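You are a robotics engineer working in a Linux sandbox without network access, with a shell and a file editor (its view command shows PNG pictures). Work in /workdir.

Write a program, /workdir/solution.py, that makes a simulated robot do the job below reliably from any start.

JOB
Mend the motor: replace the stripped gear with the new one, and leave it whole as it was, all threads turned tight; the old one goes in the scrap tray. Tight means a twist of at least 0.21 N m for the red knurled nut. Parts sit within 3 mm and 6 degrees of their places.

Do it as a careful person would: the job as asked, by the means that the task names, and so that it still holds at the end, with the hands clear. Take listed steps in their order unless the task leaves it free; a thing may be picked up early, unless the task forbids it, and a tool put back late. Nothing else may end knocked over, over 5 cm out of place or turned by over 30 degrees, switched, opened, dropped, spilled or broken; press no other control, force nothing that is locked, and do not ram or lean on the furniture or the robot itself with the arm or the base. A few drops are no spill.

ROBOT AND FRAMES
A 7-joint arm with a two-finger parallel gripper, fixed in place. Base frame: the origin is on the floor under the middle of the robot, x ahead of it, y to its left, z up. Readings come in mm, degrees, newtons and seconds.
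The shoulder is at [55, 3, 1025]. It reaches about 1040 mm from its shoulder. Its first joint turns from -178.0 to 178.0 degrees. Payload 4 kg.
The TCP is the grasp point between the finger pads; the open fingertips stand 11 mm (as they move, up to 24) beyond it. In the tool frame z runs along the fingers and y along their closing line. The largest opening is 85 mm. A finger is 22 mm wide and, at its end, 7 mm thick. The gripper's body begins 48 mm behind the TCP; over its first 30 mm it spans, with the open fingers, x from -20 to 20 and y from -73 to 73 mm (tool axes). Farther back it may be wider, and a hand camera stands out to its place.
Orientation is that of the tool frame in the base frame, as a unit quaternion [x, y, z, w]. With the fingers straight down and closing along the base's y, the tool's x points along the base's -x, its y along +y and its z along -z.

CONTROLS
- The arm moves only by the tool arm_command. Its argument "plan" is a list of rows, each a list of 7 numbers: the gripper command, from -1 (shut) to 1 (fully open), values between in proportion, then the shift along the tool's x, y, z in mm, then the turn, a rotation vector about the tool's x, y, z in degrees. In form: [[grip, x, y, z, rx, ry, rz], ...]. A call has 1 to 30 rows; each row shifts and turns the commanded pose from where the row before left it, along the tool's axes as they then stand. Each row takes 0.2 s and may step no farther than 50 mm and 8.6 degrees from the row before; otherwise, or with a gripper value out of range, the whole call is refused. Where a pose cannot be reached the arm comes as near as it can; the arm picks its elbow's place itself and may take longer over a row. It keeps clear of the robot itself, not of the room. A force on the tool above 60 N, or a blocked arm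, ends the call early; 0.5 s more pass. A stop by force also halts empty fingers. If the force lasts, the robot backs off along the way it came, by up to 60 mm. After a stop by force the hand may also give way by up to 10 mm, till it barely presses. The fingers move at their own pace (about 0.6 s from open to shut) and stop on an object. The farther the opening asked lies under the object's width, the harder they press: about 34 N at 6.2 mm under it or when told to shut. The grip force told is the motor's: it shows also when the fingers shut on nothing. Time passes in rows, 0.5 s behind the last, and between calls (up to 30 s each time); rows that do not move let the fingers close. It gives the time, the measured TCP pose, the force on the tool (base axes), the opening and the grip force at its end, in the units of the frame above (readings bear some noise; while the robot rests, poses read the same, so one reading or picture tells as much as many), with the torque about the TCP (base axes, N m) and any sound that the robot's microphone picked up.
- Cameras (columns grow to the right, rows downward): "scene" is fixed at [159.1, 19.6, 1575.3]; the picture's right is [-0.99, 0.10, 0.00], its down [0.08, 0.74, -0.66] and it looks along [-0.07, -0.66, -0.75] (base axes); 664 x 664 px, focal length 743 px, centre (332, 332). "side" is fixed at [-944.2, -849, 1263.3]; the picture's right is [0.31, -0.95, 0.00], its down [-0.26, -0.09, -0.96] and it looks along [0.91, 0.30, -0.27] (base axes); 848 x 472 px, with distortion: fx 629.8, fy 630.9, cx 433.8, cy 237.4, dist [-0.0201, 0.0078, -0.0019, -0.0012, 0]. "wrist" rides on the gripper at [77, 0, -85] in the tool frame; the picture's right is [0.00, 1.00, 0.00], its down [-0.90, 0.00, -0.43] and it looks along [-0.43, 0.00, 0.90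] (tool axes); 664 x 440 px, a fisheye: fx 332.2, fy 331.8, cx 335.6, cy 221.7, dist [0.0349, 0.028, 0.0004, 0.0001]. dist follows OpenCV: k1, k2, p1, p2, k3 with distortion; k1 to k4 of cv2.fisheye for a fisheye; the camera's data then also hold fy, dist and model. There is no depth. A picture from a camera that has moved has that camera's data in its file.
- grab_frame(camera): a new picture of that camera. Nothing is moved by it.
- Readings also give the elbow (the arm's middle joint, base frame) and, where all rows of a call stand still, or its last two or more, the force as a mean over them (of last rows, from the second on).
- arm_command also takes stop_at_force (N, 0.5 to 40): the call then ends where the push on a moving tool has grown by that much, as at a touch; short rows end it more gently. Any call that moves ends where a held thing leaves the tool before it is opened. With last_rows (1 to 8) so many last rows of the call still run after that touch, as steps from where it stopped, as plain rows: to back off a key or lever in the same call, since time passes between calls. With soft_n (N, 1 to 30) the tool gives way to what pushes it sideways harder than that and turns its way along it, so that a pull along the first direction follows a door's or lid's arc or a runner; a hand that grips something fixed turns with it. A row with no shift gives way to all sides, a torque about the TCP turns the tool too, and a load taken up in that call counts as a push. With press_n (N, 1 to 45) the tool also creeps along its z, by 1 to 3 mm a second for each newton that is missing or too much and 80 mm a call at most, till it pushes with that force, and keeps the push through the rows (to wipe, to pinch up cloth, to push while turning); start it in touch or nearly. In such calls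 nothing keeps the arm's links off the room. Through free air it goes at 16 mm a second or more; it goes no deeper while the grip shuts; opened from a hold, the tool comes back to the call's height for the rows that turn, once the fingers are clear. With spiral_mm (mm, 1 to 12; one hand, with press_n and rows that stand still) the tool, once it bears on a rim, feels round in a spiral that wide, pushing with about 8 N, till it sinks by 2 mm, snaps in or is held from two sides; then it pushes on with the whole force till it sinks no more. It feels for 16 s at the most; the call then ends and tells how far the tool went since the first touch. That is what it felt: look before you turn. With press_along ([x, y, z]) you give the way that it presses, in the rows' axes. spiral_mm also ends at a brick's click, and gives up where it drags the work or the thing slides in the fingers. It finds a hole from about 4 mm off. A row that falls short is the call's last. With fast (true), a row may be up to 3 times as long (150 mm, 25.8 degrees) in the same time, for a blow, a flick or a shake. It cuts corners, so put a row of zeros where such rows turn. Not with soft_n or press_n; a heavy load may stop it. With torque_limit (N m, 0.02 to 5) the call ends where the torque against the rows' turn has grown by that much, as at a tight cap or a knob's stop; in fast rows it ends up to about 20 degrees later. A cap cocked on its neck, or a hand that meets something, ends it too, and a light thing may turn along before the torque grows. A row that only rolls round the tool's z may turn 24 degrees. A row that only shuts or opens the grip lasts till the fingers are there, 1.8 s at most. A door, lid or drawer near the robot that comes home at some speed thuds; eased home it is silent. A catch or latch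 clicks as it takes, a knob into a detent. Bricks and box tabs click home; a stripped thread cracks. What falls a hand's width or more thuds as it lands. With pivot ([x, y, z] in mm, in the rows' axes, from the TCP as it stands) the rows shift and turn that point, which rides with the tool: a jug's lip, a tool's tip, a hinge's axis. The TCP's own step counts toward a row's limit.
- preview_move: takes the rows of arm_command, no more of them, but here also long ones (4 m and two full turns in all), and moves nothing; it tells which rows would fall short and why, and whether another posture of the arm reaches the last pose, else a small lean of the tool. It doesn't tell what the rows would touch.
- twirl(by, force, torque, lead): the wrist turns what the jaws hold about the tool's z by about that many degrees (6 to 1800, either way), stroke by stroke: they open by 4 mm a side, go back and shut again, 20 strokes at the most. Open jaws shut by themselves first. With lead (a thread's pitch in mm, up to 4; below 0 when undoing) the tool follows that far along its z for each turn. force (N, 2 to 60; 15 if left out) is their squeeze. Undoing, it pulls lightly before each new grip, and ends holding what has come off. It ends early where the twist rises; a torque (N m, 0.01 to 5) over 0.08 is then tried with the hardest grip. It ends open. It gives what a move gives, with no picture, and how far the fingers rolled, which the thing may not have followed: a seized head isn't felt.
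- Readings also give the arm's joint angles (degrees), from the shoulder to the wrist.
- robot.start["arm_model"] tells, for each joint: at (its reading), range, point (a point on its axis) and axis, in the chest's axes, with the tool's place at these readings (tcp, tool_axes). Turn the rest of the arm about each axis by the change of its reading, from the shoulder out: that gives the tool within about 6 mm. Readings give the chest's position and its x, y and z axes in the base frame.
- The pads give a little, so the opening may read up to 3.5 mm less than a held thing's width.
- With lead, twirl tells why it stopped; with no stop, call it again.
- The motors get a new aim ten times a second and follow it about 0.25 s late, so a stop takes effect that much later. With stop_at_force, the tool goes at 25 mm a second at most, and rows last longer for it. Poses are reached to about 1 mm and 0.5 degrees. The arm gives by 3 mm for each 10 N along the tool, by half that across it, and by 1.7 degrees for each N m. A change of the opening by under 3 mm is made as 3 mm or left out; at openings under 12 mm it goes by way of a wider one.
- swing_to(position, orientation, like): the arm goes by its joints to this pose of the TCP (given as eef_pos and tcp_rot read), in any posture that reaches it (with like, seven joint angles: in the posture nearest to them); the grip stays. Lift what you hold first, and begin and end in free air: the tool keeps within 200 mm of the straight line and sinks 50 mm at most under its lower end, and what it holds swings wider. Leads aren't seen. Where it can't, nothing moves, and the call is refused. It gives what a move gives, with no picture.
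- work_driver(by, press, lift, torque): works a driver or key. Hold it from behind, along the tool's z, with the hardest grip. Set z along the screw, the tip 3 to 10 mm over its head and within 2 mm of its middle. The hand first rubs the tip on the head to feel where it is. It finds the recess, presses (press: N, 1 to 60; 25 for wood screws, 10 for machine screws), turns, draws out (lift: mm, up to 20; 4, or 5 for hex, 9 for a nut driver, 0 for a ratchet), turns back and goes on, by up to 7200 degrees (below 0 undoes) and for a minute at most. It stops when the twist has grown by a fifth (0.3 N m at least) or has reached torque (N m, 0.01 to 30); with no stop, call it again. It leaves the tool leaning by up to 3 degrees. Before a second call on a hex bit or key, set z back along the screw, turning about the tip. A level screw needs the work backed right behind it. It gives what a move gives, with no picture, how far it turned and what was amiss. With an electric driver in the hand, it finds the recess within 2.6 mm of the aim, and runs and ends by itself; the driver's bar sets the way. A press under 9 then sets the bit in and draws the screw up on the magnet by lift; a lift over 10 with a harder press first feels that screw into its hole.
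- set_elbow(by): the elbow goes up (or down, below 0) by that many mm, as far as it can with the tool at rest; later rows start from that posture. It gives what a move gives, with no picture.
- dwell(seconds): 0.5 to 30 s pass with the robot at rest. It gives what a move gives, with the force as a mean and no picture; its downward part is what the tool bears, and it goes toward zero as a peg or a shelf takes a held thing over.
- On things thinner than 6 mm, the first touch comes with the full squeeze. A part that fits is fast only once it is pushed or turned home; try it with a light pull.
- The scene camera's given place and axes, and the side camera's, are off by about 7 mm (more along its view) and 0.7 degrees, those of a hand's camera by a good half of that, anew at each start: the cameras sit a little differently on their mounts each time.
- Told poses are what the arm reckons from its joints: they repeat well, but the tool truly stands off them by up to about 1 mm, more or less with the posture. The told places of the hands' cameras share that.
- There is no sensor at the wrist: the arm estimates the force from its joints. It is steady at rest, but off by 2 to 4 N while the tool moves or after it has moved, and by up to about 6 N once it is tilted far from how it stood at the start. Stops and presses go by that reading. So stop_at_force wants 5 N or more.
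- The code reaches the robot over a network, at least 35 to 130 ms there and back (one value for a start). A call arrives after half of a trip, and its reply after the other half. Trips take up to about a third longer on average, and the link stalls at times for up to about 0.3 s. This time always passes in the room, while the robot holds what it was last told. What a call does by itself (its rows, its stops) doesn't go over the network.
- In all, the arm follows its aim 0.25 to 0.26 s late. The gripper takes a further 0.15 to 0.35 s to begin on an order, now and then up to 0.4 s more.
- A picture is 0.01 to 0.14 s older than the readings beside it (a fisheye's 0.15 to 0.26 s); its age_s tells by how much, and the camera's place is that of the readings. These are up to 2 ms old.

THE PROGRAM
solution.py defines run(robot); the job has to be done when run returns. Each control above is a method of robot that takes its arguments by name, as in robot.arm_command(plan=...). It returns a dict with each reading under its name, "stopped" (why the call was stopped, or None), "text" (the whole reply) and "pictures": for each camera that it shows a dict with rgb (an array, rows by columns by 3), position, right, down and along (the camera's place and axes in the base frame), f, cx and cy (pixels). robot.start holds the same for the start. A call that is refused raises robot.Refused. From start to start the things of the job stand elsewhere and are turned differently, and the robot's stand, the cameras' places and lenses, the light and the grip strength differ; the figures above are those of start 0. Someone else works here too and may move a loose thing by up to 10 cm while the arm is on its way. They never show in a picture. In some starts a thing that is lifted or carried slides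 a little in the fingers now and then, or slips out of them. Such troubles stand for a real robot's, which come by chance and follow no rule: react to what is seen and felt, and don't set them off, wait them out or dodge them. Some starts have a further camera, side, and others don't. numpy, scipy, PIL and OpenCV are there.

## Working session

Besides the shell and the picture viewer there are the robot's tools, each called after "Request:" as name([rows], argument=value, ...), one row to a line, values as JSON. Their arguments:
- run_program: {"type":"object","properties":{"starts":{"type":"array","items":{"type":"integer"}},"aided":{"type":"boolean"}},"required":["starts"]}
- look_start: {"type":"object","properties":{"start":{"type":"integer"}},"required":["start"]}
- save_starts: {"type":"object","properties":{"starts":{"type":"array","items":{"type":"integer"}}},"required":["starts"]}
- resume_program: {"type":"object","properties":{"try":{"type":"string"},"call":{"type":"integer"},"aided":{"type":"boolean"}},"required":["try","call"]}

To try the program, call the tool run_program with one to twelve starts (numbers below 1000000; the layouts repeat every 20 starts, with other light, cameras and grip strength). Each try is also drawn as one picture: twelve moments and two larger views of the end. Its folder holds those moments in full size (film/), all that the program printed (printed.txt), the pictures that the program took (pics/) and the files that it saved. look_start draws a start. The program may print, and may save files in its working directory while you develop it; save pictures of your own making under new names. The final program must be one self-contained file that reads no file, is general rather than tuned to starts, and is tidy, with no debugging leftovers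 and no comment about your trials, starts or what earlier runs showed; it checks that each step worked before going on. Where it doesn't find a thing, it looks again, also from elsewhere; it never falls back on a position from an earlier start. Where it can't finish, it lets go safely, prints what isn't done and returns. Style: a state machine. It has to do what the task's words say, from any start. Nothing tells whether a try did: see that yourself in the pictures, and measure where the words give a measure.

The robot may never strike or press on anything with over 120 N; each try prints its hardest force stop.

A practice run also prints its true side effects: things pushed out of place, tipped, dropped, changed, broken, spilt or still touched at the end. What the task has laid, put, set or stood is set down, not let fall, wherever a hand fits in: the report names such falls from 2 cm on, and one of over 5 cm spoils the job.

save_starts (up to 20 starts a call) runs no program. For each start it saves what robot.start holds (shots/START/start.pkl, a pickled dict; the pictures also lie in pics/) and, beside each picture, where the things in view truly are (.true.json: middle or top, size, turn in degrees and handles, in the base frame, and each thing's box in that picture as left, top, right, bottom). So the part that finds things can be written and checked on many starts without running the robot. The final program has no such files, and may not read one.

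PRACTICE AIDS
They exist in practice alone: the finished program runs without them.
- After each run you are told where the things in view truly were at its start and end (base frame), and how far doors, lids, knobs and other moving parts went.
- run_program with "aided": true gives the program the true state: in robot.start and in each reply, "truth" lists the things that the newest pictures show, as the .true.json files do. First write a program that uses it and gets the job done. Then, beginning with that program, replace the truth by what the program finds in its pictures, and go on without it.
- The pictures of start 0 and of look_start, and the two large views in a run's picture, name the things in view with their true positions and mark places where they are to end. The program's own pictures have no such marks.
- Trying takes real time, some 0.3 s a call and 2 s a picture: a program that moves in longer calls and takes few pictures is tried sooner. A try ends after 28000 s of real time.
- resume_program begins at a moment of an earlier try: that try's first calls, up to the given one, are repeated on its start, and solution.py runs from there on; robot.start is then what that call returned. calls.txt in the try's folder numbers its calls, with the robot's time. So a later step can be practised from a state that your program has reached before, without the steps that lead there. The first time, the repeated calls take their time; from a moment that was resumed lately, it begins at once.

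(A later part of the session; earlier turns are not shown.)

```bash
            except (Trouble, self.robot.Refused) as trouble:
                print(f'{state.name}: {trouble}')
                self.tries += 1
                state = State.RECOVER if self.tries < TRIES_PER_STEP else State.END
        self.finish()

    # ------------------------------------------------------------ looking

    @property
    def part(self):
        return self.steps[0][0]

    @property
    def goal(self):
        return self.steps[0][1]

    @property
    def foot(self):
        return self.motor.position

    def above(self, point, height=TRAVEL):
        return at_height(point, self.foot[2] + height)

    def seat(self, part):
        """Where a part belongs on the motor."""
        peg = self.foot + (PIN_CIRCLE * towards(self.front) if part in (OLD_GEAR, NEW_GEAR) else 0)
        return Sighting(peg + part.seat * UP, self.front)

    def travel(self, position, heading, lean=0.0):
        """Go up to the travel height, then over to a position at least as high."""
        self.arm.rise(self.foot[2] + TRAVEL)
        self.arm.move(self.arm.within_reach(position, heading, lean), heading, lean)

    def look(self):
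        view = View(self.arm.photograph('wrist'), self.mount)
        if self.bench and self.arm.position[2] > self.foot[2] + TRAVEL - 20:
            held = self.arm.holding
            self.bench.update(view, held and (self.arm.position + self.arm.axes @ self.grip.offset + 8 * UP, held.radius + 6))
        return view

    def look_from(self, position, heading, lean=0.0):
        self.travel(position, heading, lean)
        return self.look()

    def lookouts(self):
        """Poses from which the mat is seen: before the motor, behind it, and to either side."""
        near = self.motor.yaw + 90 * round((bearing(self.arm.shoulder - self.foot) - self.motor.yaw) / 90)
        ahead, aside = towards(near), towards(near + 90)
        return [(self.above(self.foot + 90 * ahead, 295), near, 0.0),
                (self.above(self.foot + 20 * ahead, 240), near + 180, 15.0),
                (self.above(self.foot + 40 * ahead + 110 * aside, 270), near + 135, 10.0),
                (self.above(self.foot + 40 * ahead - 110 * aside, 270), near - 135, 10.0),
                (self.above(self.foot + 150 * ahead - 150 * aside, 295), near, 0.0)]

    def on_mat(self, view, thing, centre, half):
        """What a view shows of a thing standing on or by the mat round `centre`, the likeliest first."""
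        seen = spot([view], thing, self.above(centre, 0), half, self.bench.near_mat)
        seen = [s for s in seen if apart(s.position, self.foot) > BODY_RADIUS + 5]
        return sorted(seen, key=lambda s: apart(s.position, centre) / 1000 - s.score)

    def confirm(self, thing, guess):
        """Follow a guess from the travel height until a look from right above agrees with it."""
        for _ in range(4):
            tcp, heading, lean, _ = self.plan(thing, guess)
            self.view = self.look_from(self.above(tcp), heading, lean)
            seen = self.on_mat(self.view, thing, guess.position, 140)
            if not seen:
                return None
            guess, shift = seen[0], apart(seen[0].position, guess.position)
            if shift < 10:
                return guess
        return None

    def on_peg(self, part):
        """The part on its axle or pin, at whatever height, or None."""
        seat = self.seat(part)
        view = self.look_from(self.above(self.foot + 30 * towards(self.front)), self.front)
        peg_top = PIN_TOP if part in (OLD_GEAR, NEW_GEAR) else AXLE_TOP
        tries = [seek([view], part, replace(seat, position=seat.position + z * UP), 1.5, any_turn=True)
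                 for z in np.arange(0, peg_top - part.seat + 2, 3.0)]
        seen = fit([view], part, max(tries, key=lambda s: s.score), 1.5)
        ray, miss = (seen.position - view.eye), (seat.position - seen.position)[:2]
        on_line = seen.position + ray * (miss @ ray[:2]) / (ray[:2] @ ray[:2])
        if not matches(view, part, seen) or apart(on_line, seat.position) > 2.5:
            return None
        return replace(seen, position=at_height(seat.position, max(on_line[2], seat.position[2])))

    def aloft(self, part, centre):
        """A part that has come to rest above the mat, from two views that fix its height."""
        centre = centre if apart(centre, self.foot) > 120 else self.foot
        turn = -math.copysign(70, wrap(self.front - self.arm.azimuth(self.foot)))
        views = [self.look_from(self.above(centre, TRAVEL + 25), self.front + k * turn) for k in (0, 1)]
        others = [self.foot + PIN_CIRCLE * towards(self.front + a) for a in (120, 240)] if part is NEW_GEAR else []
        seen = [s for z in range(0, int(AXLE_TOP) + 8, 8)
                for s in spot(views, part, self.above(centre, z), 110, free_height=True)
                if all(apart(s.position, other) > 6 for other in others)]
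        return max(seen, key=lambda s: s.score, default=None)

    def find(self, thing):
        """Look where the thing last was, then over the whole mat, then on top of things."""
        last = self.last.get(thing)
        if last and apart(last.position, self.foot) < BODY_RADIUS + 5:
            seen = self.on_peg(thing)
        else:
            seen = last and self.confirm(thing, last)
        for pose in self.lookouts():
            if not seen:
                guesses = self.on_mat(self.look_from(*pose), thing, last.position if last else self.foot, 400)
                seen = next(filter(None, (self.confirm(thing, guess) for guess in guesses[:2])), None)
        if not seen and last and thing is not TRAY:
            seen = self.aloft(thing, last.position)
        if not seen:
            raise Trouble(f'the {thing.name} is nowhere to be seen')
        self.last[thing] = seen
        return seen

    def pegged(self, part, seen):
        return apart(seen.position, self.seat(part).position) < 3

    def place_of(self, part, seen):
        if self.pegged(part, seen):
            seated = seen.position[2] < self.seat(part).position[2] + 3.5
            aligned = not part.period or abs(wrap(seen.yaw - self.front, part.period)) < 5
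            return Place.MOTOR if seated and aligned else Place.ASTRAY
        if seen.position[2] > self.foot[2] + 1:
            return Place.ASTRAY
        for tray in spot([self.view], TRAY, seen.position, 60):
            x, y, _ = (seen.position - tray.position) @ spin(tray.yaw)
            if abs(x) < 42 and abs(y) < 52:
                self.last[TRAY] = tray
                self.last[part] = replace(seen, position=self.view.slide(seen.position, self.foot[2] + TRAY_FLOOR))
                return Place.TRAY
        return Place.MAT

    def see_in_hand(self, expected):
        """Measure how the held part sits in the fingers, taking its height in them to be as expected."""
        arm, view = self.arm, self.look()
        shape = HELD_PLATE if self.part is PLATE else self.part
        seen = fit([view], shape, Sighting(arm.position + arm.axes @ expected.offset, arm.heading + expected.yaw), 9)
        if seen.score < shape.good_fit:
            return replace(expected, clear=False)
        depth = fit([view], shape, seen, 1.5, free_height=True).position[2] - seen.position[2]
        return Grip((seen.position - arm.position) @ arm.axes, seen.yaw - arm.heading if shape.period else 0.0, depth, True)

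    # ------------------------------------------------------------ planning

    def plan(self, thing, seen):
        """The TCP, heading, lean and clearance with which to take a thing, or to put the old gear in the tray."""
        part = OLD_GEAR if thing is TRAY else thing
        gauge, hull = self.bench.clearance_gauge(seen.position, thing.radius), hand_points(part.width + 14)
        azimuth = self.arm.azimuth(seen.position)
        wanted = self.stroke_start(-1) if part is NUT and self.goal is Place.MOTOR else self.front
        headings = seen.yaw + np.arange(0, 360, thing.period) if thing.period else wanted + np.arange(0, 360, 15)
        options = []
        for heading, lean in itertools.product(headings, (0, 12, 19, 26, 33)):
            axes = attitude(heading, lean)
            tips = seen.position + (part.tip_gap + 11 * math.sin(math.radians(lean))) * UP
            tcp = tips - fingertip(part.width) * axes[:, 2]
            clearance = gauge(tcp + hull @ axes.T)
            cost = (1000 * (not self.arm.reaches(self.above(tcp), heading, lean)) - 5 * min(clearance, 15)
                    + (20 + lean) * (lean > 0) + 0.03 * abs(wrap(heading - wanted))
                    + max(0, abs(wrap(heading - azimuth)) - self.arm.ROLL_LIMIT))
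            options.append((cost, (tcp, heading, lean, clearance)))
        return min(options, key=lambda option: option[0])[1]

    def stroke_start(self, sense):
        """The heading from which a stroke on the nut goes anticlockwise (1) or clockwise (-1)."""
        return self.arm.azimuth(self.foot) - sense * STROKE / 2

    def parking_spot(self, part, heading, lean):
        """A place near the motor's front where the part and the hand have room, and the upright hand reaches."""
        places = grid(self.foot, 260, 10).reshape(-1, 3)
        room = self.bench.room(places)
        cost = apart(places, self.foot + 110 * towards(self.front)) + 8 * np.maximum(0, part.radius + 32 - room)
        hull = hand_points(part.width + 14) @ attitude(heading, lean).T + fingertip(part.width) * UP
        gauge = self.bench.clearance_gauge(self.foot, 0)
        for index in np.argsort(cost):
            place = places[index]
            if (room[index] > part.radius + 8 and self.arm.reaches(self.above(place, TRAVEL + 30))
                    and gauge(place + hull) > 8):
                return place
        raise Trouble('there is no free place on the mat')

    # ------------------------------------------------------------ states

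    def find_motor(self):
        arm = self.arm
        home, height = arm.azimuth(arm.position), max(arm.position[2], BENCH_HEIGHTS[-1] + 260)
        for swing in (None, 45, -45, -90, 90):
            if swing is not None:
                arm.move(at_height(arm.shoulder + 400 * towards(home + swing), height), home + swing + 150, 0.0)
            for camera in ('scene', 'wrist'):
                rough = spot_motor(View(arm.photograph(camera), np.zeros(6)), arm.shoulder, 900, BENCH_HEIGHTS)
                if rough:
                    self.motor = rough
                    self.motor = spot_motor(self.look_from(*self.lookouts()[0]), rough.position, 150, BENCH_HEIGHTS)
                if self.motor:
                    return State.CALIBRATE
        raise Trouble('the motor is nowhere to be seen')

    def calibrate(self):
        """Fix the motor's pose and the camera's mount from several sides and by touch; map the mat."""
        def refine(known_height=False):
            self.motor = calibrate(views, self.motor, self.mount, known_height)
            if not self.motor:
                raise Trouble('the views of the motor disagree')

        self.mount[:] = 0
        views = [self.look_from(*pose) for pose in self.lookouts()[:2]]
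        refine()
        near = self.lookouts()[0][1]
        turn = -math.copysign(90, wrap(near - self.arm.azimuth(self.foot)))
        views += [self.look_from(self.above(self.foot, TRAVEL - 5), near + k * turn) for k in (2, 1, 0)]
        refine()
        self.front = spot_stripped_gear(views, self.foot)
        if self.front is None:
            raise Trouble('no stripped gear is to be seen on the motor')
        self.nut_touch = self.touch_nut()
        self.motor.position[2] = self.nut_touch - NUT.seat - NUT.height
        refine(known_height=True)
        self.last = {part: self.seat(part) for part in (NUT, SLEEVE, PLATE, OLD_GEAR)}
        plate = fit(views[2:], PLATE, self.seat(PLATE), 1.5)
        self.front = plate.yaw if abs(plate.yaw - self.front) < 6 else self.front
        self.bench = Bench(self.foot)
        for view in views:
            self.bench.update(view)
        for thing in (NEW_GEAR, TRAY):
            seen = [s for view in views for s in self.on_mat(view, thing, self.foot, 350)]
            if seen:
                self.last[thing] = max(seen, key=lambda s: s.score)
        return State.LOCATE

    def touch_nut(self):
        """The height of the nut's top, felt with the shut fingers."""
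        top = self.foot[2] + NUT.seat + NUT.height + fingertip(10)
        self.arm.rise(top + 14)
        self.arm.opening = 0
        self.arm.move(at_height(self.foot, top + 14), self.front, 0.0)
        if not self.arm.lower(top - 16, force=6, step=2):
            raise Trouble('the nut was not felt')
        z = self.arm.position[2] - fingertip(10)
        self.arm.rise(top + 14)
        return z

    def locate(self):
        self.arm.opening = 70
        seen = self.find(self.part)
        done = self.place_of(self.part, seen) is self.goal
        if done and (self.steps[0] != (NUT, Place.MOTOR) or self.nut_tight):
            print(f'the {self.part.name} is {self.goal.value}')
            self.steps, self.tries = self.steps[1:], 0
            return State.LOCATE if self.steps else State.END
        self.tries += 1
        return State.GRASP if self.tries < TRIES_PER_STEP else State.END

    def grasp(self):
        arm, part, seen = self.arm, self.part, self.last[self.part]
        pegged, on_mat = self.pegged(part, seen), seen.position[2] < self.foot[2] + TRAY_FLOOR + 1
        arm.opening = part.width + (11 if pegged else 14)
        if pegged:
            seat = self.seat(part).position
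            seen.position = seat if seen.position[2] < seat[2] + 3.5 else seen.position
            tip_gap = -1.5 if part is OLD_GEAR else part.tip_gap
            tcp, lean = seen.position + (tip_gap + fingertip(part.width)) * UP, 0.0
            heading = self.front + (wrap(seen.yaw - self.front, part.period) if part.period else 0)
            if part is NUT:
                heading = self.stroke_start(-1 if self.goal is Place.MOTOR else 1)
        else:
            tcp, heading, lean, _ = self.plan(part, seen)
        self.travel(self.above(tcp), heading, lean)
        if on_mat:
            arm.move(tcp + CLOSE_LOOK * UP)
            view = self.look()
            closer = fit([view], part, seen, 9)
            if not matches(view, part, closer):
                return State.LOCATE
            tcp, heading = tcp + closer.position - seen.position, heading + (closer.yaw - seen.yaw) * bool(part.period)
            seen = self.last[part] = closer
            arm.move(tcp + 25 * UP, heading)
        if arm.lower(tcp[2], force=12, step=5) and arm.position[2] > tcp[2] + 3:
            raise Trouble(f'the fingers were stopped above the {part.name}')
        arm.settle(tcp)
        arm.grip(0)
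        if abs(arm.width - part.width) > 4:
            raise Trouble(f'the fingers missed the {part.name}')
        self.grip = Grip((seen.position - arm.position) @ arm.axes)
        if pegged and part is NUT:
            return State.SCREW if self.goal is Place.MOTOR else State.UNSCREW
        arm.holding = part
        fit_to_go_on = self.goal is Place.MOTOR and on_mat and not lean
        if fit_to_go_on:
            self.grip = self.see_in_hand(self.grip)
        arm.rise(arm.aim[2] + 28, step=5 if pegged else 14)
        arm.rise(self.foot[2] + TRAVEL, step=20)
        return State.SCRAP if self.goal is Place.TRAY else State.FIT if fit_to_go_on else State.PARK

    def unscrew(self):
        arm, self.nut_tight = self.arm, False
        for _ in range(18):
            arm.grip(0)
            arm.roll(STROKE, rise=THREAD_PITCH * STROKE / 360)
            self.turn_to_go += STROKE
            if arm.tug():
                arm.holding = NUT
                arm.rise(self.foot[2] + TRAVEL, step=10)
                return State.PARK
            arm.grip(NUT.width + 11)
            arm.roll(-STROKE)
        raise Trouble('the nut does not come off')

    def set_down(self, place):
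        """Lower the held part, which hangs over `place`, until it stands; let go and draw back."""
        arm, part = self.arm, self.arm.holding
        tcp = place - arm.aim_axes @ self.grip.offset
        arm.move(tcp + 25 * UP)
        if not arm.lower(tcp[2] - 15, force=6):
            raise Trouble(f'nothing was felt under the {part.name}')
        self.last[part] = Sighting(place, arm.heading + self.grip.yaw)
        arm.release(part.width + 10)
        arm.rise(arm.aim[2] + 25, step=13)

    def park(self):
        arm, part = self.arm, self.arm.holding
        heading, lean = (arm.heading, arm.lean) if part is NUT or arm.lean > 5 else (self.front - self.grip.yaw, 0.0)
        for _ in range(3):
            place = self.parking_spot(part, heading, lean)
            room = self.bench.room(place)
            self.look_from(self.above(place - attitude(heading, lean) @ self.grip.offset), heading, lean)
            if self.bench.room(place) > min(room - 6, part.radius + 20):
                break
        self.set_down(place)
        return State.LOCATE

    def scrap(self):
        tray = self.find(TRAY)
        tcp, heading, lean, _ = self.plan(TRAY, tray)
        self.travel(self.above(tcp), heading, lean)
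        self.set_down(tray.position + TRAY_FLOOR * UP)
        return State.LOCATE

    def fit(self):
        """Put the held part on its axle or pin; one that has slid in the fingers is set down and taken anew."""
        arm, part, seat = self.arm, self.part, self.seat(self.part).position
        heading = self.stroke_start(-1) if part is NUT else self.front - self.grip.yaw
        self.travel(self.above(seat), heading)
        before, now = self.grip, self.see_in_hand(self.grip)
        slid = before.clear and (not now.clear or np.linalg.norm(now.offset - before.offset) > 1.2
                                 or abs(now.depth - before.depth) > 3)
        if slid and self.tries < 5:
            print(f'the {part.name} has slid in the fingers')
            return State.PARK
        heading = heading if part is NUT else self.front - now.yaw
        tcp = seat - attitude(heading) @ now.offset
        peg = (PIN_TOP if part is NEW_GEAR else AXLE_TOP) - part.seat
        arm.move(at_height(tcp, arm.aim[2]), heading)
        if arm.lower(tcp[2] + peg + 4, step=5):
            return State.PARK
        arm.settle(tcp + (peg + 4) * UP)
        if part is NUT:
            return self.start_thread(tcp[2] + peg)
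        for along, across, turn in NUDGES:
            threaded = arm.position[2] < tcp[2] + peg - 5
            shift = np.zeros(3) if threaded else spin(heading) @ [along, across, 0]
            arm.move(at_height(tcp + shift, arm.aim[2]) if not threaded else arm.aim, heading + turn * threaded)
            arm.lower(tcp[2] - 3, force=12 if threaded else 8)
            short = arm.position[2] - tcp[2]
            if short < 1.8:
                break
            arm.rise(arm.aim[2] + 3)
        if short > (4 if part is PLATE else 10):
            arm.rise(self.foot[2] + TRAVEL, step=10)
            return State.PARK
        self.last[part] = self.seat(part)
        arm.release(part.width + 10)
        arm.rise(arm.aim[2] + 20, step=10)
        return State.LOCATE

    def start_thread(self, z):
        """Press the nut lightly on the axle's end, where the TCP is at height z, and turn it until it holds."""
        arm = self.arm
        if not arm.lower(z - 12, force=6, step=2):
            raise Trouble('the axle was not felt under the nut')
        arm.move(arm.aim - 2.5 * UP)
        cocked = arm.roll(-STROKE, rise=-THREAD_PITCH * STROKE / 360, torque_limit=TIGHT)
        if cocked:
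            arm.roll(self.stroke_start(-1) - arm.heading)
        if arm.tug():
            return State.PARK
        self.last[NUT] = self.seat(NUT)
        self.turn_to_go -= STROKE
        arm.release(NUT.width + 11)
        arm.roll(self.stroke_start(-1) - arm.heading)
        return State.SCREW

    def screw(self):
        """Run the nut down in long strokes until it is near its seat."""
        arm = self.arm
        while self.turn_to_go > 2 * STROKE:
            arm.grip(0)
            resisted = arm.roll(-STROKE, rise=-THREAD_PITCH * STROKE / 360, torque_limit=TIGHT)
            self.turn_to_go = 0 if resisted else self.turn_to_go - STROKE
            arm.grip(NUT.width + 11)
            arm.roll(self.stroke_start(-1) - arm.heading)
        return State.TIGHTEN

    def tighten(self):
        """Tighten the nut, feel that it resists, and that it stands as low as it did at first."""
        arm = self.arm
        for _ in range(5):
            if arm.tighten(TIGHT):
                arm.grip(0)
                self.nut_tight = arm.roll(-14, step=1.0, torque_limit=0.3)
                arm.grip(NUT.width + 11)
            if self.nut_tight:
                break
        self.turn_to_go = 0.0
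        if not self.nut_tight:
            raise Trouble('the nut does not get tight')
        if self.touch_nut() > self.nut_touch + 1.5:
            print('the nut stands too high')
            self.nut_tight = False
            if self.redone:
                return State.END
            self.steps, self.tries, self.redone = list(STEPS), 0, True
        return State.LOCATE

    def recover(self):
        """Get the hand free; set down what it still holds."""
        arm = self.arm
        if self.bench is None:
            arm.rise(arm.aim[2] + 30)
            self.motor = None
            return State.FIND_MOTOR
        if arm.holding:
            arm.rise(self.foot[2] + TRAVEL, step=20)
            return State.PARK
        if arm.opening == 0:
            self.last[self.part] = Sighting(self.above(arm.position, 0), arm.heading)
            arm.grip(self.part.width + 10)
        arm.rise(self.foot[2] + TRAVEL, step=20)
        return State.LOCATE

    def finish(self):
        """Set down what is still held, take the hand clear, and say how things stand."""
        arm = self.arm
        for action in (lambda: arm.holding and self.park(),
                       lambda: arm.opening == 0 and not arm.holding and arm.grip(50),
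                       lambda: self.bench and arm.rise(self.foot[2] + TRAVEL + 25)):
            try:
                action()
            except (Trouble, self.robot.Refused) as trouble:
                print(trouble)
        for part, goal in dict(self.steps).items():
            print(f'NOT DONE: the {part.name} is not known to be {goal.value}' + (' and tight' if part is NUT else ''))
        if not self.steps:
            print('The motor is mended: new gear in, nut tight, stripped gear in the scrap tray.')


def run(robot):
    Mender(robot).run()
E
python - <<'E'
s=open('/workdir/src/a_vision.py').read()
s=s.replace('''`held` is the middle of a part in the fingers."""''','''`held` is the middle and radius of a part in the fingers."""''').replace("blockers + ([] if held is None else [(held, 45)])","blockers + ([held] if held else [])")
open('/workdir/src/a_vision.py','w').write(s)
E
cat > dev/wrap.py <<'E'


# ================= development wrapper (not part of the final program)
import pickle as _pk, traceback as _tb, builtins as _bi, time as _time
_LOG = open('log.txt', 'w', buffering=1)
def _log(*a): _bi.print(*a, file=_LOG)
def _r(x, n=1): return np.round(np.array(x, float), n).tolist()
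_NAMES = {NUT: 'red knurled nut', SLEEVE: 'brass axle sleeve', PLATE: 'black retaining plate', NEW_GEAR: 'new gear', OLD_GEAR: 'stripped gear', TRAY: 'scrap tray'}
class _Proxy:
    def __init__(s, r): s.r = r; s.start = r.start; s.Refused = r.Refused; s.n = 0; s.m = None; s.last = r.start; s.truth = None
    def true(s, part):
        for t in s.truth or []:
            if t['name'] == _NAMES.get(part):
                if 'centre' not in t: return np.array(t['top'], float) - 4 * UP, t['yaw'], 0
                c = np.array(t['centre'], float) - UP * part.height / 2
                if part is PLATE: c = c + 7.9 * towards(t['yaw'] + 90)
                return c, t['yaw'], t['tilt']
    def __getattr__(s, name):
        def call(**kw):
            o = getattr(s.r, name)(**kw); s.n += 1
            if o.get('truth') is not None: s.truth = o['truth']
            if name == 'grab_frame':
                d = dict(o['pictures'][kw['camera']]); d.update(eef=np.array(s.last['eef_pos']), quat=s.last['tcp_rot'], truth=o.get('truth'), width=s.last['width'], mount=s.m.mount.copy(), foot=None if s.m.motor is None else s.m.foot.copy(), front=s.m.front)
                d['rgb'] = cv2.imencode('.png', d['rgb'])[1]
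                _pk.dump(d, open('p%03d.pkl' % s.n, 'wb')); _log('  ', s.n, 'PIC', kw['camera']); return o
            s.last = o
            if name == 'dwell': return o
            extra = ''
            if s.m.arm.holding and s.true(s.m.arm.holding):
                c, y, t = s.true(s.m.arm.holding); extra = 'HELD %s y%.0f t%s' % (_r((c - o['eef_pos']) @ Rotation.from_quat(o['tcp_rot']).as_matrix()), y, t)
            snd = [l for l in o['text'].split('\n') if l.startswith(('sound', 'heard', 'micro', 'fingers rolled'))]
            _log('  ', s.n, name[:3], len(kw.get('plan', [])), 'G' if len(kw) > 1 else '', o['time_s'], o['eef_pos'], 'F', o['ft_force'], 'Tz', o['wrist_torque'][2], 'w', o['width'], 'j', round(o['joint angles'][2]), round(o['joint angles'][6]), (o['stopped'] or '')[:60], extra, *snd)
            return o
        return call
def _fmt(v):
    if isinstance(v, Sighting): return 'S(%s y%.1f s%.2f)' % (_r(v.position), v.yaw, v.score)
    if isinstance(v, Grip): return 'Grip(%s y%.1f d%.1f %s)' % (_r(v.offset), v.yaw, v.depth, v.clear)
    if isinstance(v, Thing): return v.name
    if isinstance(v, View): return 'view'
    if isinstance(v, (list, tuple)): return '(' + ', '.join(map(_fmt, v)) + ')'
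    if isinstance(v, (np.ndarray, float)): return str(_r(v))
    return str(v)
def run(robot):
    global print
    px = _Proxy(robot); m = Mender(px); px.m = m
    def print(*a):
        _log('PRINT', *a)
        if not str(a[0]).startswith('the ') or 'slid' in a[0] or 'high' in a[0]: _bi.print(px.n, *a)
    def trace(name, state):
        f = getattr(m, name)
        def g(*a, **k):
            if state: _log('STATE', name, m.steps and (m.part.name, m.goal.name), 'tries', m.tries, 'cpu %.0f' % _time.process_time())
            out = f(*a, **k)
            if not state:
                t = a and isinstance(a[0], Thing) and px.true(a[0])
                _log(' >', name, _fmt(a), '->', _fmt(out), 'TRUE ' + _fmt(t) if t else '')
            if name == 'calibrate': _log('CAL', _fmt(m.motor), _r(m.mount, 2), 'front', m.front, _fmt(px.true(NUT)), {k.name: _fmt(v) for k, v in m.last.items() if k in (TRAY, NEW_GEAR)})
            return out
        setattr(m, name, g)
    for st in State:
        if st is not State.END: trace(st.name.lower(), True)
    for n in ('on_peg', 'confirm', 'aloft', 'place_of', 'see_in_hand', 'plan', 'parking_spot', 'touch_nut'): trace(n, False)
    try: m.run()
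    except Exception: _log(_tb.format_exc()); _bi.print('EXC', _tb.format_exc()[-600:])
E
cat > dev/build.sh <<'E'
#!/bin/bash
cd /workdir; cat src/a_vision.py src/b_arm.py src/c_job.py > src/main.py
if [ "$1" = final ]; then cp src/main.py solution.py; else cat src/main.py dev/wrap.py > solution.py; fi
python -m pyflakes src/main.py 2>/dev/null; python -c "import ast;ast.parse(open('solution.py').read())"
E
chmod +x dev/build.sh; dev/build.sh; grep -h -o "stopped in row.*" runs/006_start14/calls.txt | sort | uniq -c | head -3; head -c 600 runs/006_start14/calls.txt; grep -rh "row's line" runs/*/log.txt runs/*/printed.txt | head -2 | cut -c1-400; grep -h "torque" runs/007*/log.txt | head -3 | cut -c1-300
```

```text
1 1.9 s arm_command
2 3.0 s dwell
3 3.0 s grab_frame
4 4.6 s arm_command
5 5.6 s dwell
6 5.7 s grab_frame
7 8.7 s arm_command
8 9.8 s dwell
9 9.8 s grab_frame
10 12.8 s arm_command
11 13.9 s dwell
12 13.9 s grab_frame
13 14.9 s arm_command
14 16.0 s dwell
15 16.1 s grab_frame
16 20.3 s arm_command
17 22.5 s arm_command
18 23.2 s arm_command
19 24.6 s arm_command
20 25.6 s arm_command
21 26.3 s arm_command
22 27.1 s arm_command
23 27.9 s arm_command
24 33.0 s arm_command
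25 37.8 s arm_command
26 42.8 s arm_command
27 48.5 s arm_command
28 53.3 s arm_command
29 58.2 s arm_command
30 63.0 s arm_cgo t 8.3 p [193.8, -305.3, 763.0] err [ 0.72 -0.22  8.  ] F [-0.6, 0.2, 0.0] T [0.2, -0.34, 0.05] w 50.1 gf 0.1 stop stopped in row 16: the force on the tool changed by as much as was asked; the commanded pose now lies on the row's line, as far along as the tool got pics [] j [-61.2, 34.4, 7.3, 128.1, -13.6, 18.1, -145.0]
go t 15.7 p [193.8, -305.6, 764.4] err [ 0.72 -0.52  9.4 ] F [1.0, 0.3, -1.5] T [0.04, -0.04, -0.2] w 40.5 gf 0.2 stop stopped in row 15: the force on the tool changed by as much as was asked; the commanded pose now lies on the row's line, as far along as the tool got pics [] j [-60.5, 34.2, 8.1, 128.0, -14.2, 18.7, -144.6]
CURVE twirl -152.0 ['fingers rolled: 122.0', 'strokes: 3', 'stopped: the twist at the wrist rose to the torque asked for']
CURVE twirl -107.0 ['fingers rolled: 122.0', 'strokes: 3', 'stopped: the twist at the wrist rose to the torque asked for']
```

Request:
run_program(starts=[1,2,8,12], aided=true)

```text
start 1: the program ran to its end; ended at 669 s after 401 calls; force stops 0; side effects: none; picture: runs/008_start1/film.png
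truly, at the start (base frame, mm): new gear middle [271.0, -786.0, 748.0], turned -4.0 degrees; gear middle [241.0, -674.0, 812.0], turned -135.0 degrees; gear middle [279.0, -636.0, 812.0], turned -135.0 degrees; black retaining plate middle [244.0, -639.0, 828.0], turned -135.0 degrees; brass axle sleeve middle [249.0, -644.0, 844.0], turned -135.0 degrees; red knurled nut middle [249.0, -644.0, 859.0], turned -135.0 degrees; stripped gear middle [228.0, -622.0, 812.0], turned -135.0 degrees; scrap tray top [143.0, -578.0, 746.0], turned -135.0 degrees; scrap tray middle [143.0, -578.0, 756.0], turned -135.0 degrees
truly, at the end (base frame, mm): new gear middle [271.0, -786.0, 748.0], turned -4.0 degrees; gear middle [241.0, -674.0, 812.0], turned -135.0 degrees; gear middle [279.0, -636.0, 812.0], turned -135.0 degrees; black retaining plate middle [264.0, -409.0, 750.0], turned -135.0 degrees; brass axle sleeve middle [289.0, -515.0, 750.0], turned -135.0 degrees; red knurled nut middle [220.0, -504.0, 749.0], turned 91.0 degrees; stripped gear middle [144.0, -579.0, 752.0], turned -135.0 degrees; scrap tray top [143.0, -578.0, 746.0], turned -135.0 degrees; scrap tray middle [143.0, -578.0, 756.0], turned -135.0 degrees; green driver board middle [26.0, -844.0, 761.0], turned -45.0 degrees; leaflet middle [445.0, -840.0, 875.0], turned -133.0 degrees; black interface board middle [-36.0, -906.0, 761.0], turned -45.0 degrees; red rig lead middle [429.0, -345.0, 745.0]; red lead plug middle [494.0, -462.0, 748.0], turned -135.0 degrees; board rest middle [-34.0, -908.0, 749.0], turned -135.0 degrees
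209 LOCATE: the stripped gear is nowhere to be seen
233 LOCATE: the stripped gear is nowhere to be seen
257 LOCATE: the stripped gear is nowhere to be seen
281 LOCATE: the stripped gear is nowhere to be seen
305 LOCATE: the stripped gear is nowhere to be seen
329 LOCATE: the stripped gear is nowhere to be seen
353 LOCATE: the stripped gear is nowhere to be seen
377 LOCATE: the stripped gear is nowhere to be seen
401 LOCATE: the stripped gear is nowhere to be seen
401 NOT DONE: the stripped gear is not known to be in the scrap tray
401 NOT DONE: the new gear is not known to be on the motor
401 NOT DONE: the retaining plate is not known to be on the motor
401 NOT DONE: the brass sleeve is not known to be on the motor
401 NOT DONE: the red nut is not known to be on the motor and tight

start 2: the program ran to its end; ended at 618 s after 385 calls; force stops 0; side effects: none; picture: runs/008_start2/film.png
truly, at the start (base frame, mm): new gear middle [340.0, -610.0, 748.0], turned -17.0 degrees; gear middle [242.0, -603.0, 812.0], turned -135.0 degrees; gear middle [280.0, -565.0, 812.0], turned -135.0 degrees; black retaining plate middle [244.0, -568.0, 828.0], turned -135.0 degrees; brass axle sleeve middle [250.0, -573.0, 844.0], turned -135.0 degrees; red knurled nut middle [250.0, -573.0, 859.0], turned -135.0 degrees; stripped gear middle [228.0, -552.0, 812.0], turned -135.0 degrees; scrap tray top [377.0, -474.0, 746.0], turned -135.0 degrees; scrap tray middle [377.0, -474.0, 756.0], turned -135.0 degrees; red rig lead middle [429.0, -275.0, 745.0]; red lead plug middle [494.0, -391.0, 748.0], turned -135.0 degrees; red lead plug middle [545.0, -340.0, 748.0], turned -135.0 degrees
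truly, at the end (base frame, mm): new gear middle [340.0, -610.0, 748.0], turned -17.0 degrees; gear middle [242.0, -603.0, 812.0], turned -135.0 degrees; gear middle [280.0, -565.0, 812.0], turned -135.0 degrees; black retaining plate middle [74.0, -537.0, 750.0], turned -135.0 degrees; brass axle sleeve middle [209.0, -453.0, 750.0], turned -135.0 degrees; red knurled nut middle [159.0, -493.0, 749.0], turned 91.0 degrees; stripped gear middle [379.0, -474.0, 752.0], turned -145.0 degrees; scrap tray top [377.0, -474.0, 746.0], turned -135.0 degrees; scrap tray middle [377.0, -474.0, 756.0], turned -135.0 degrees; red lead plug middle [494.0, -391.0, 748.0], turned -135.0 degrees; red rig lead middle [429.0, -275.0, 745.0]; leaflet middle [417.0, -741.0, 875.0], turned -136.0 degrees; red lead plug middle [545.0, -340.0, 748.0], turned -135.0 degrees; yellow lead plug middle [590.0, -295.0, 748.0], turned -135.0 degrees; yellow rig lead middle [524.0, -179.0, 745.0]; yellow lead plug middle [640.0, -244.0, 748.0], turned -135.0 degrees
192 LOCATE: the stripped gear is nowhere to be seen
216 LOCATE: the stripped gear is nowhere to be seen
240 LOCATE: the stripped gear is nowhere to be seen
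264 LOCATE: the stripped gear is nowhere to be seen
288 LOCATE: the stripped gear is nowhere to be seen
312 LOCATE: the stripped gear is nowhere to be seen
336 LOCATE: the stripped gear is nowhere to be seen
360 LOCATE: the stripped gear is nowhere to be seen
385 LOCATE: the stripped gear is nowhere to be seen
385 NOT DONE: the stripped gear is not known to be in the scrap tray
385 NOT DONE: the new gear is not known to be on the motor
385 NOT DONE: the retaining plate is not known to be on the motor
385 NOT DONE: the brass sleeve is not known to be on the motor
385 NOT DONE: the red nut is not known to be on the motor and tight

start 8: the program ran to its end; ended at 802 s after 471 calls; force stops 0; side effects: none; picture: runs/008_start8/film.png
truly, at the start (base frame, mm): new gear middle [675.0, -378.0, 748.0], turned -86.0 degrees; gear middle [648.0, -256.0, 812.0], turned -90.0 degrees; gear middle [648.0, -202.0, 812.0], turned -90.0 degrees; black retaining plate middle [624.0, -229.0, 828.0], turned -90.0 degrees; brass axle sleeve middle [632.0, -229.0, 844.0], turned -90.0 degrees; red knurled nut middle [632.0, -229.0, 859.0], turned -90.0 degrees; stripped gear middle [601.0, -229.0, 812.0], turned -90.0 degrees; scrap tray top [652.0, -69.0, 746.0], turned -90.0 degrees; yellow rig lead middle [547.0, 244.0, 745.0]; red rig lead middle [547.0, 109.0, 745.0]; yellow lead plug middle [676.0, 208.0, 748.0], turned -90.0 degrees; red lead plug middle [676.0, 145.0, 748.0], turned -90.0 degrees; yellow lead plug middle [676.0, 280.0, 748.0], turned -90.0 degrees; red lead plug middle [676.0, 73.0, 748.0], turned -90.0 degrees
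truly, at the end (base frame, mm): new gear middle [675.0, -378.0, 748.0], turned -86.0 degrees; gear middle [648.0, -256.0, 812.0], turned -90.0 degrees; gear middle [648.0, -202.0, 812.0], turned -90.0 degrees; black retaining plate middle [624.0, -229.0, 828.0], turned -90.0 degrees; brass axle sleeve middle [504.0, -299.0, 750.0], turned -90.0 degrees; red knurled nut middle [513.0, -238.0, 749.0], turned 144.0 degrees; stripped gear middle [601.0, -229.0, 812.0], turned -90.0 degrees; scrap tray top [652.0, -69.0, 746.0], turned -90.0 degrees; green driver board middle [615.0, -528.0, 761.0], turned 0.0 degrees; scrap tray middle [652.0, -69.0, 756.0], turned -90.0 degrees; leaflet middle [861.0, -229.0, 875.0], turned -94.0 degrees; black interface board middle [615.0, -616.0, 761.0], turned 0.0 degrees; board rest middle [618.0, -616.0, 749.0], turned -90.0 degrees
164 LOCATE: the brass sleeve is nowhere to be seen
202 LOCATE: the brass sleeve is nowhere to be seen
292 LOCATE: the brass sleeve is nowhere to be seen
328 LOCATE: the brass sleeve is nowhere to be seen
364 LOCATE: the brass sleeve is nowhere to be seen
402 LOCATE: the brass sleeve is nowhere to be seen
435 LOCATE: the brass sleeve is nowhere to be seen
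471 LOCATE: the brass sleeve is nowhere to be seen
471 NOT DONE: the brass sleeve is not known to be on the motor
471 NOT DONE: the retaining plate is not known to be on the motor
471 NOT DONE: the stripped gear is not known to be in the scrap tray
471 NOT DONE: the new gear is not known to be on the motor
471 NOT DONE: the red nut is not known to be on the motor and tight

start 12: the program ran to its end; ended at 848 s after 523 calls; force stops 0; side effects: none; picture: runs/008_start12/film.png
truly, at the start (base frame, mm): new gear middle [86.0, -463.0, 748.0], turned 146.0 degrees; gear middle [277.0, -427.0, 812.0], turned -135.0 degrees; gear middle [315.0, -389.0, 812.0], turned -135.0 degrees; black retaining plate middle [279.0, -391.0, 828.0], turned -135.0 degrees; brass axle sleeve middle [285.0, -397.0, 844.0], turned -135.0 degrees; red knurled nut middle [285.0, -397.0, 859.0], turned -135.0 degrees; stripped gear middle [263.0, -375.0, 812.0], turned -135.0 degrees; scrap tray top [412.0, -298.0, 746.0], turned -135.0 degrees; scrap tray middle [412.0, -298.0, 756.0], turned -135.0 degrees; leaflet middle [482.0, -596.0, 875.0], turned -136.0 degrees; red lead plug middle [529.0, -214.0, 748.0], turned -135.0 degrees; red rig lead middle [464.0, -98.0, 745.0]
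truly, at the end (base frame, mm): new gear middle [86.0, -463.0, 748.0], turned 146.0 degrees; gear middle [277.0, -427.0, 812.0], turned -135.0 degrees; gear middle [315.0, -389.0, 812.0], turned -135.0 degrees; black retaining plate middle [250.0, -222.0, 750.0], turned -135.0 degrees; brass axle sleeve middle [157.0, -357.0, 750.0], turned -134.0 degrees; red knurled nut middle [196.0, -306.0, 749.0], turned 105.0 degrees; stripped gear middle [412.0, -298.0, 752.0], turned -136.0 degrees; scrap tray top [412.0, -298.0, 746.0], turned -135.0 degrees; scrap tray middle [412.0, -298.0, 756.0], turned -135.0 degrees; red lead plug middle [529.0, -214.0, 748.0], turned -135.0 degrees; red rig lead middle [464.0, -98.0, 745.0]; red lead plug middle [580.0, -163.0, 748.0], turned -135.0 degrees; leaflet middle [482.0, -596.0, 875.0], turned -136.0 degrees; yellow lead plug middle [625.0, -119.0, 748.0], turned -135.0 degrees; yellow rig lead middle [560.0, -2.0, 745.0]; yellow lead plug middle [676.0, -68.0, 748.0], turned -135.0 degrees
210 LOCATE: the brass sleeve is nowhere to be seen
323 LOCATE: the stripped gear is nowhere to be seen
348 LOCATE: the stripped gear is nowhere to be seen
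373 LOCATE: the stripped gear is nowhere to be seen
398 LOCATE: the stripped gear is nowhere to be seen
423 LOCATE: the stripped gear is nowhere to be seen
448 LOCATE: the stripped gear is nowhere to be seen
473 LOCATE: the stripped gear is nowhere to be seen
498 LOCATE: the stripped gear is nowhere to be seen
523 LOCATE: the stripped gear is nowhere to be seen
523 NOT DONE: the stripped gear is not known to be in the scrap tray
523 NOT DONE: the new gear is not known to be on the motor
523 NOT DONE: the retaining plate is not known to be on the motor
523 NOT DONE: the brass sleeve is not known to be on the motor
523 NOT DONE: the red nut is not known to be on the motor and tight
```

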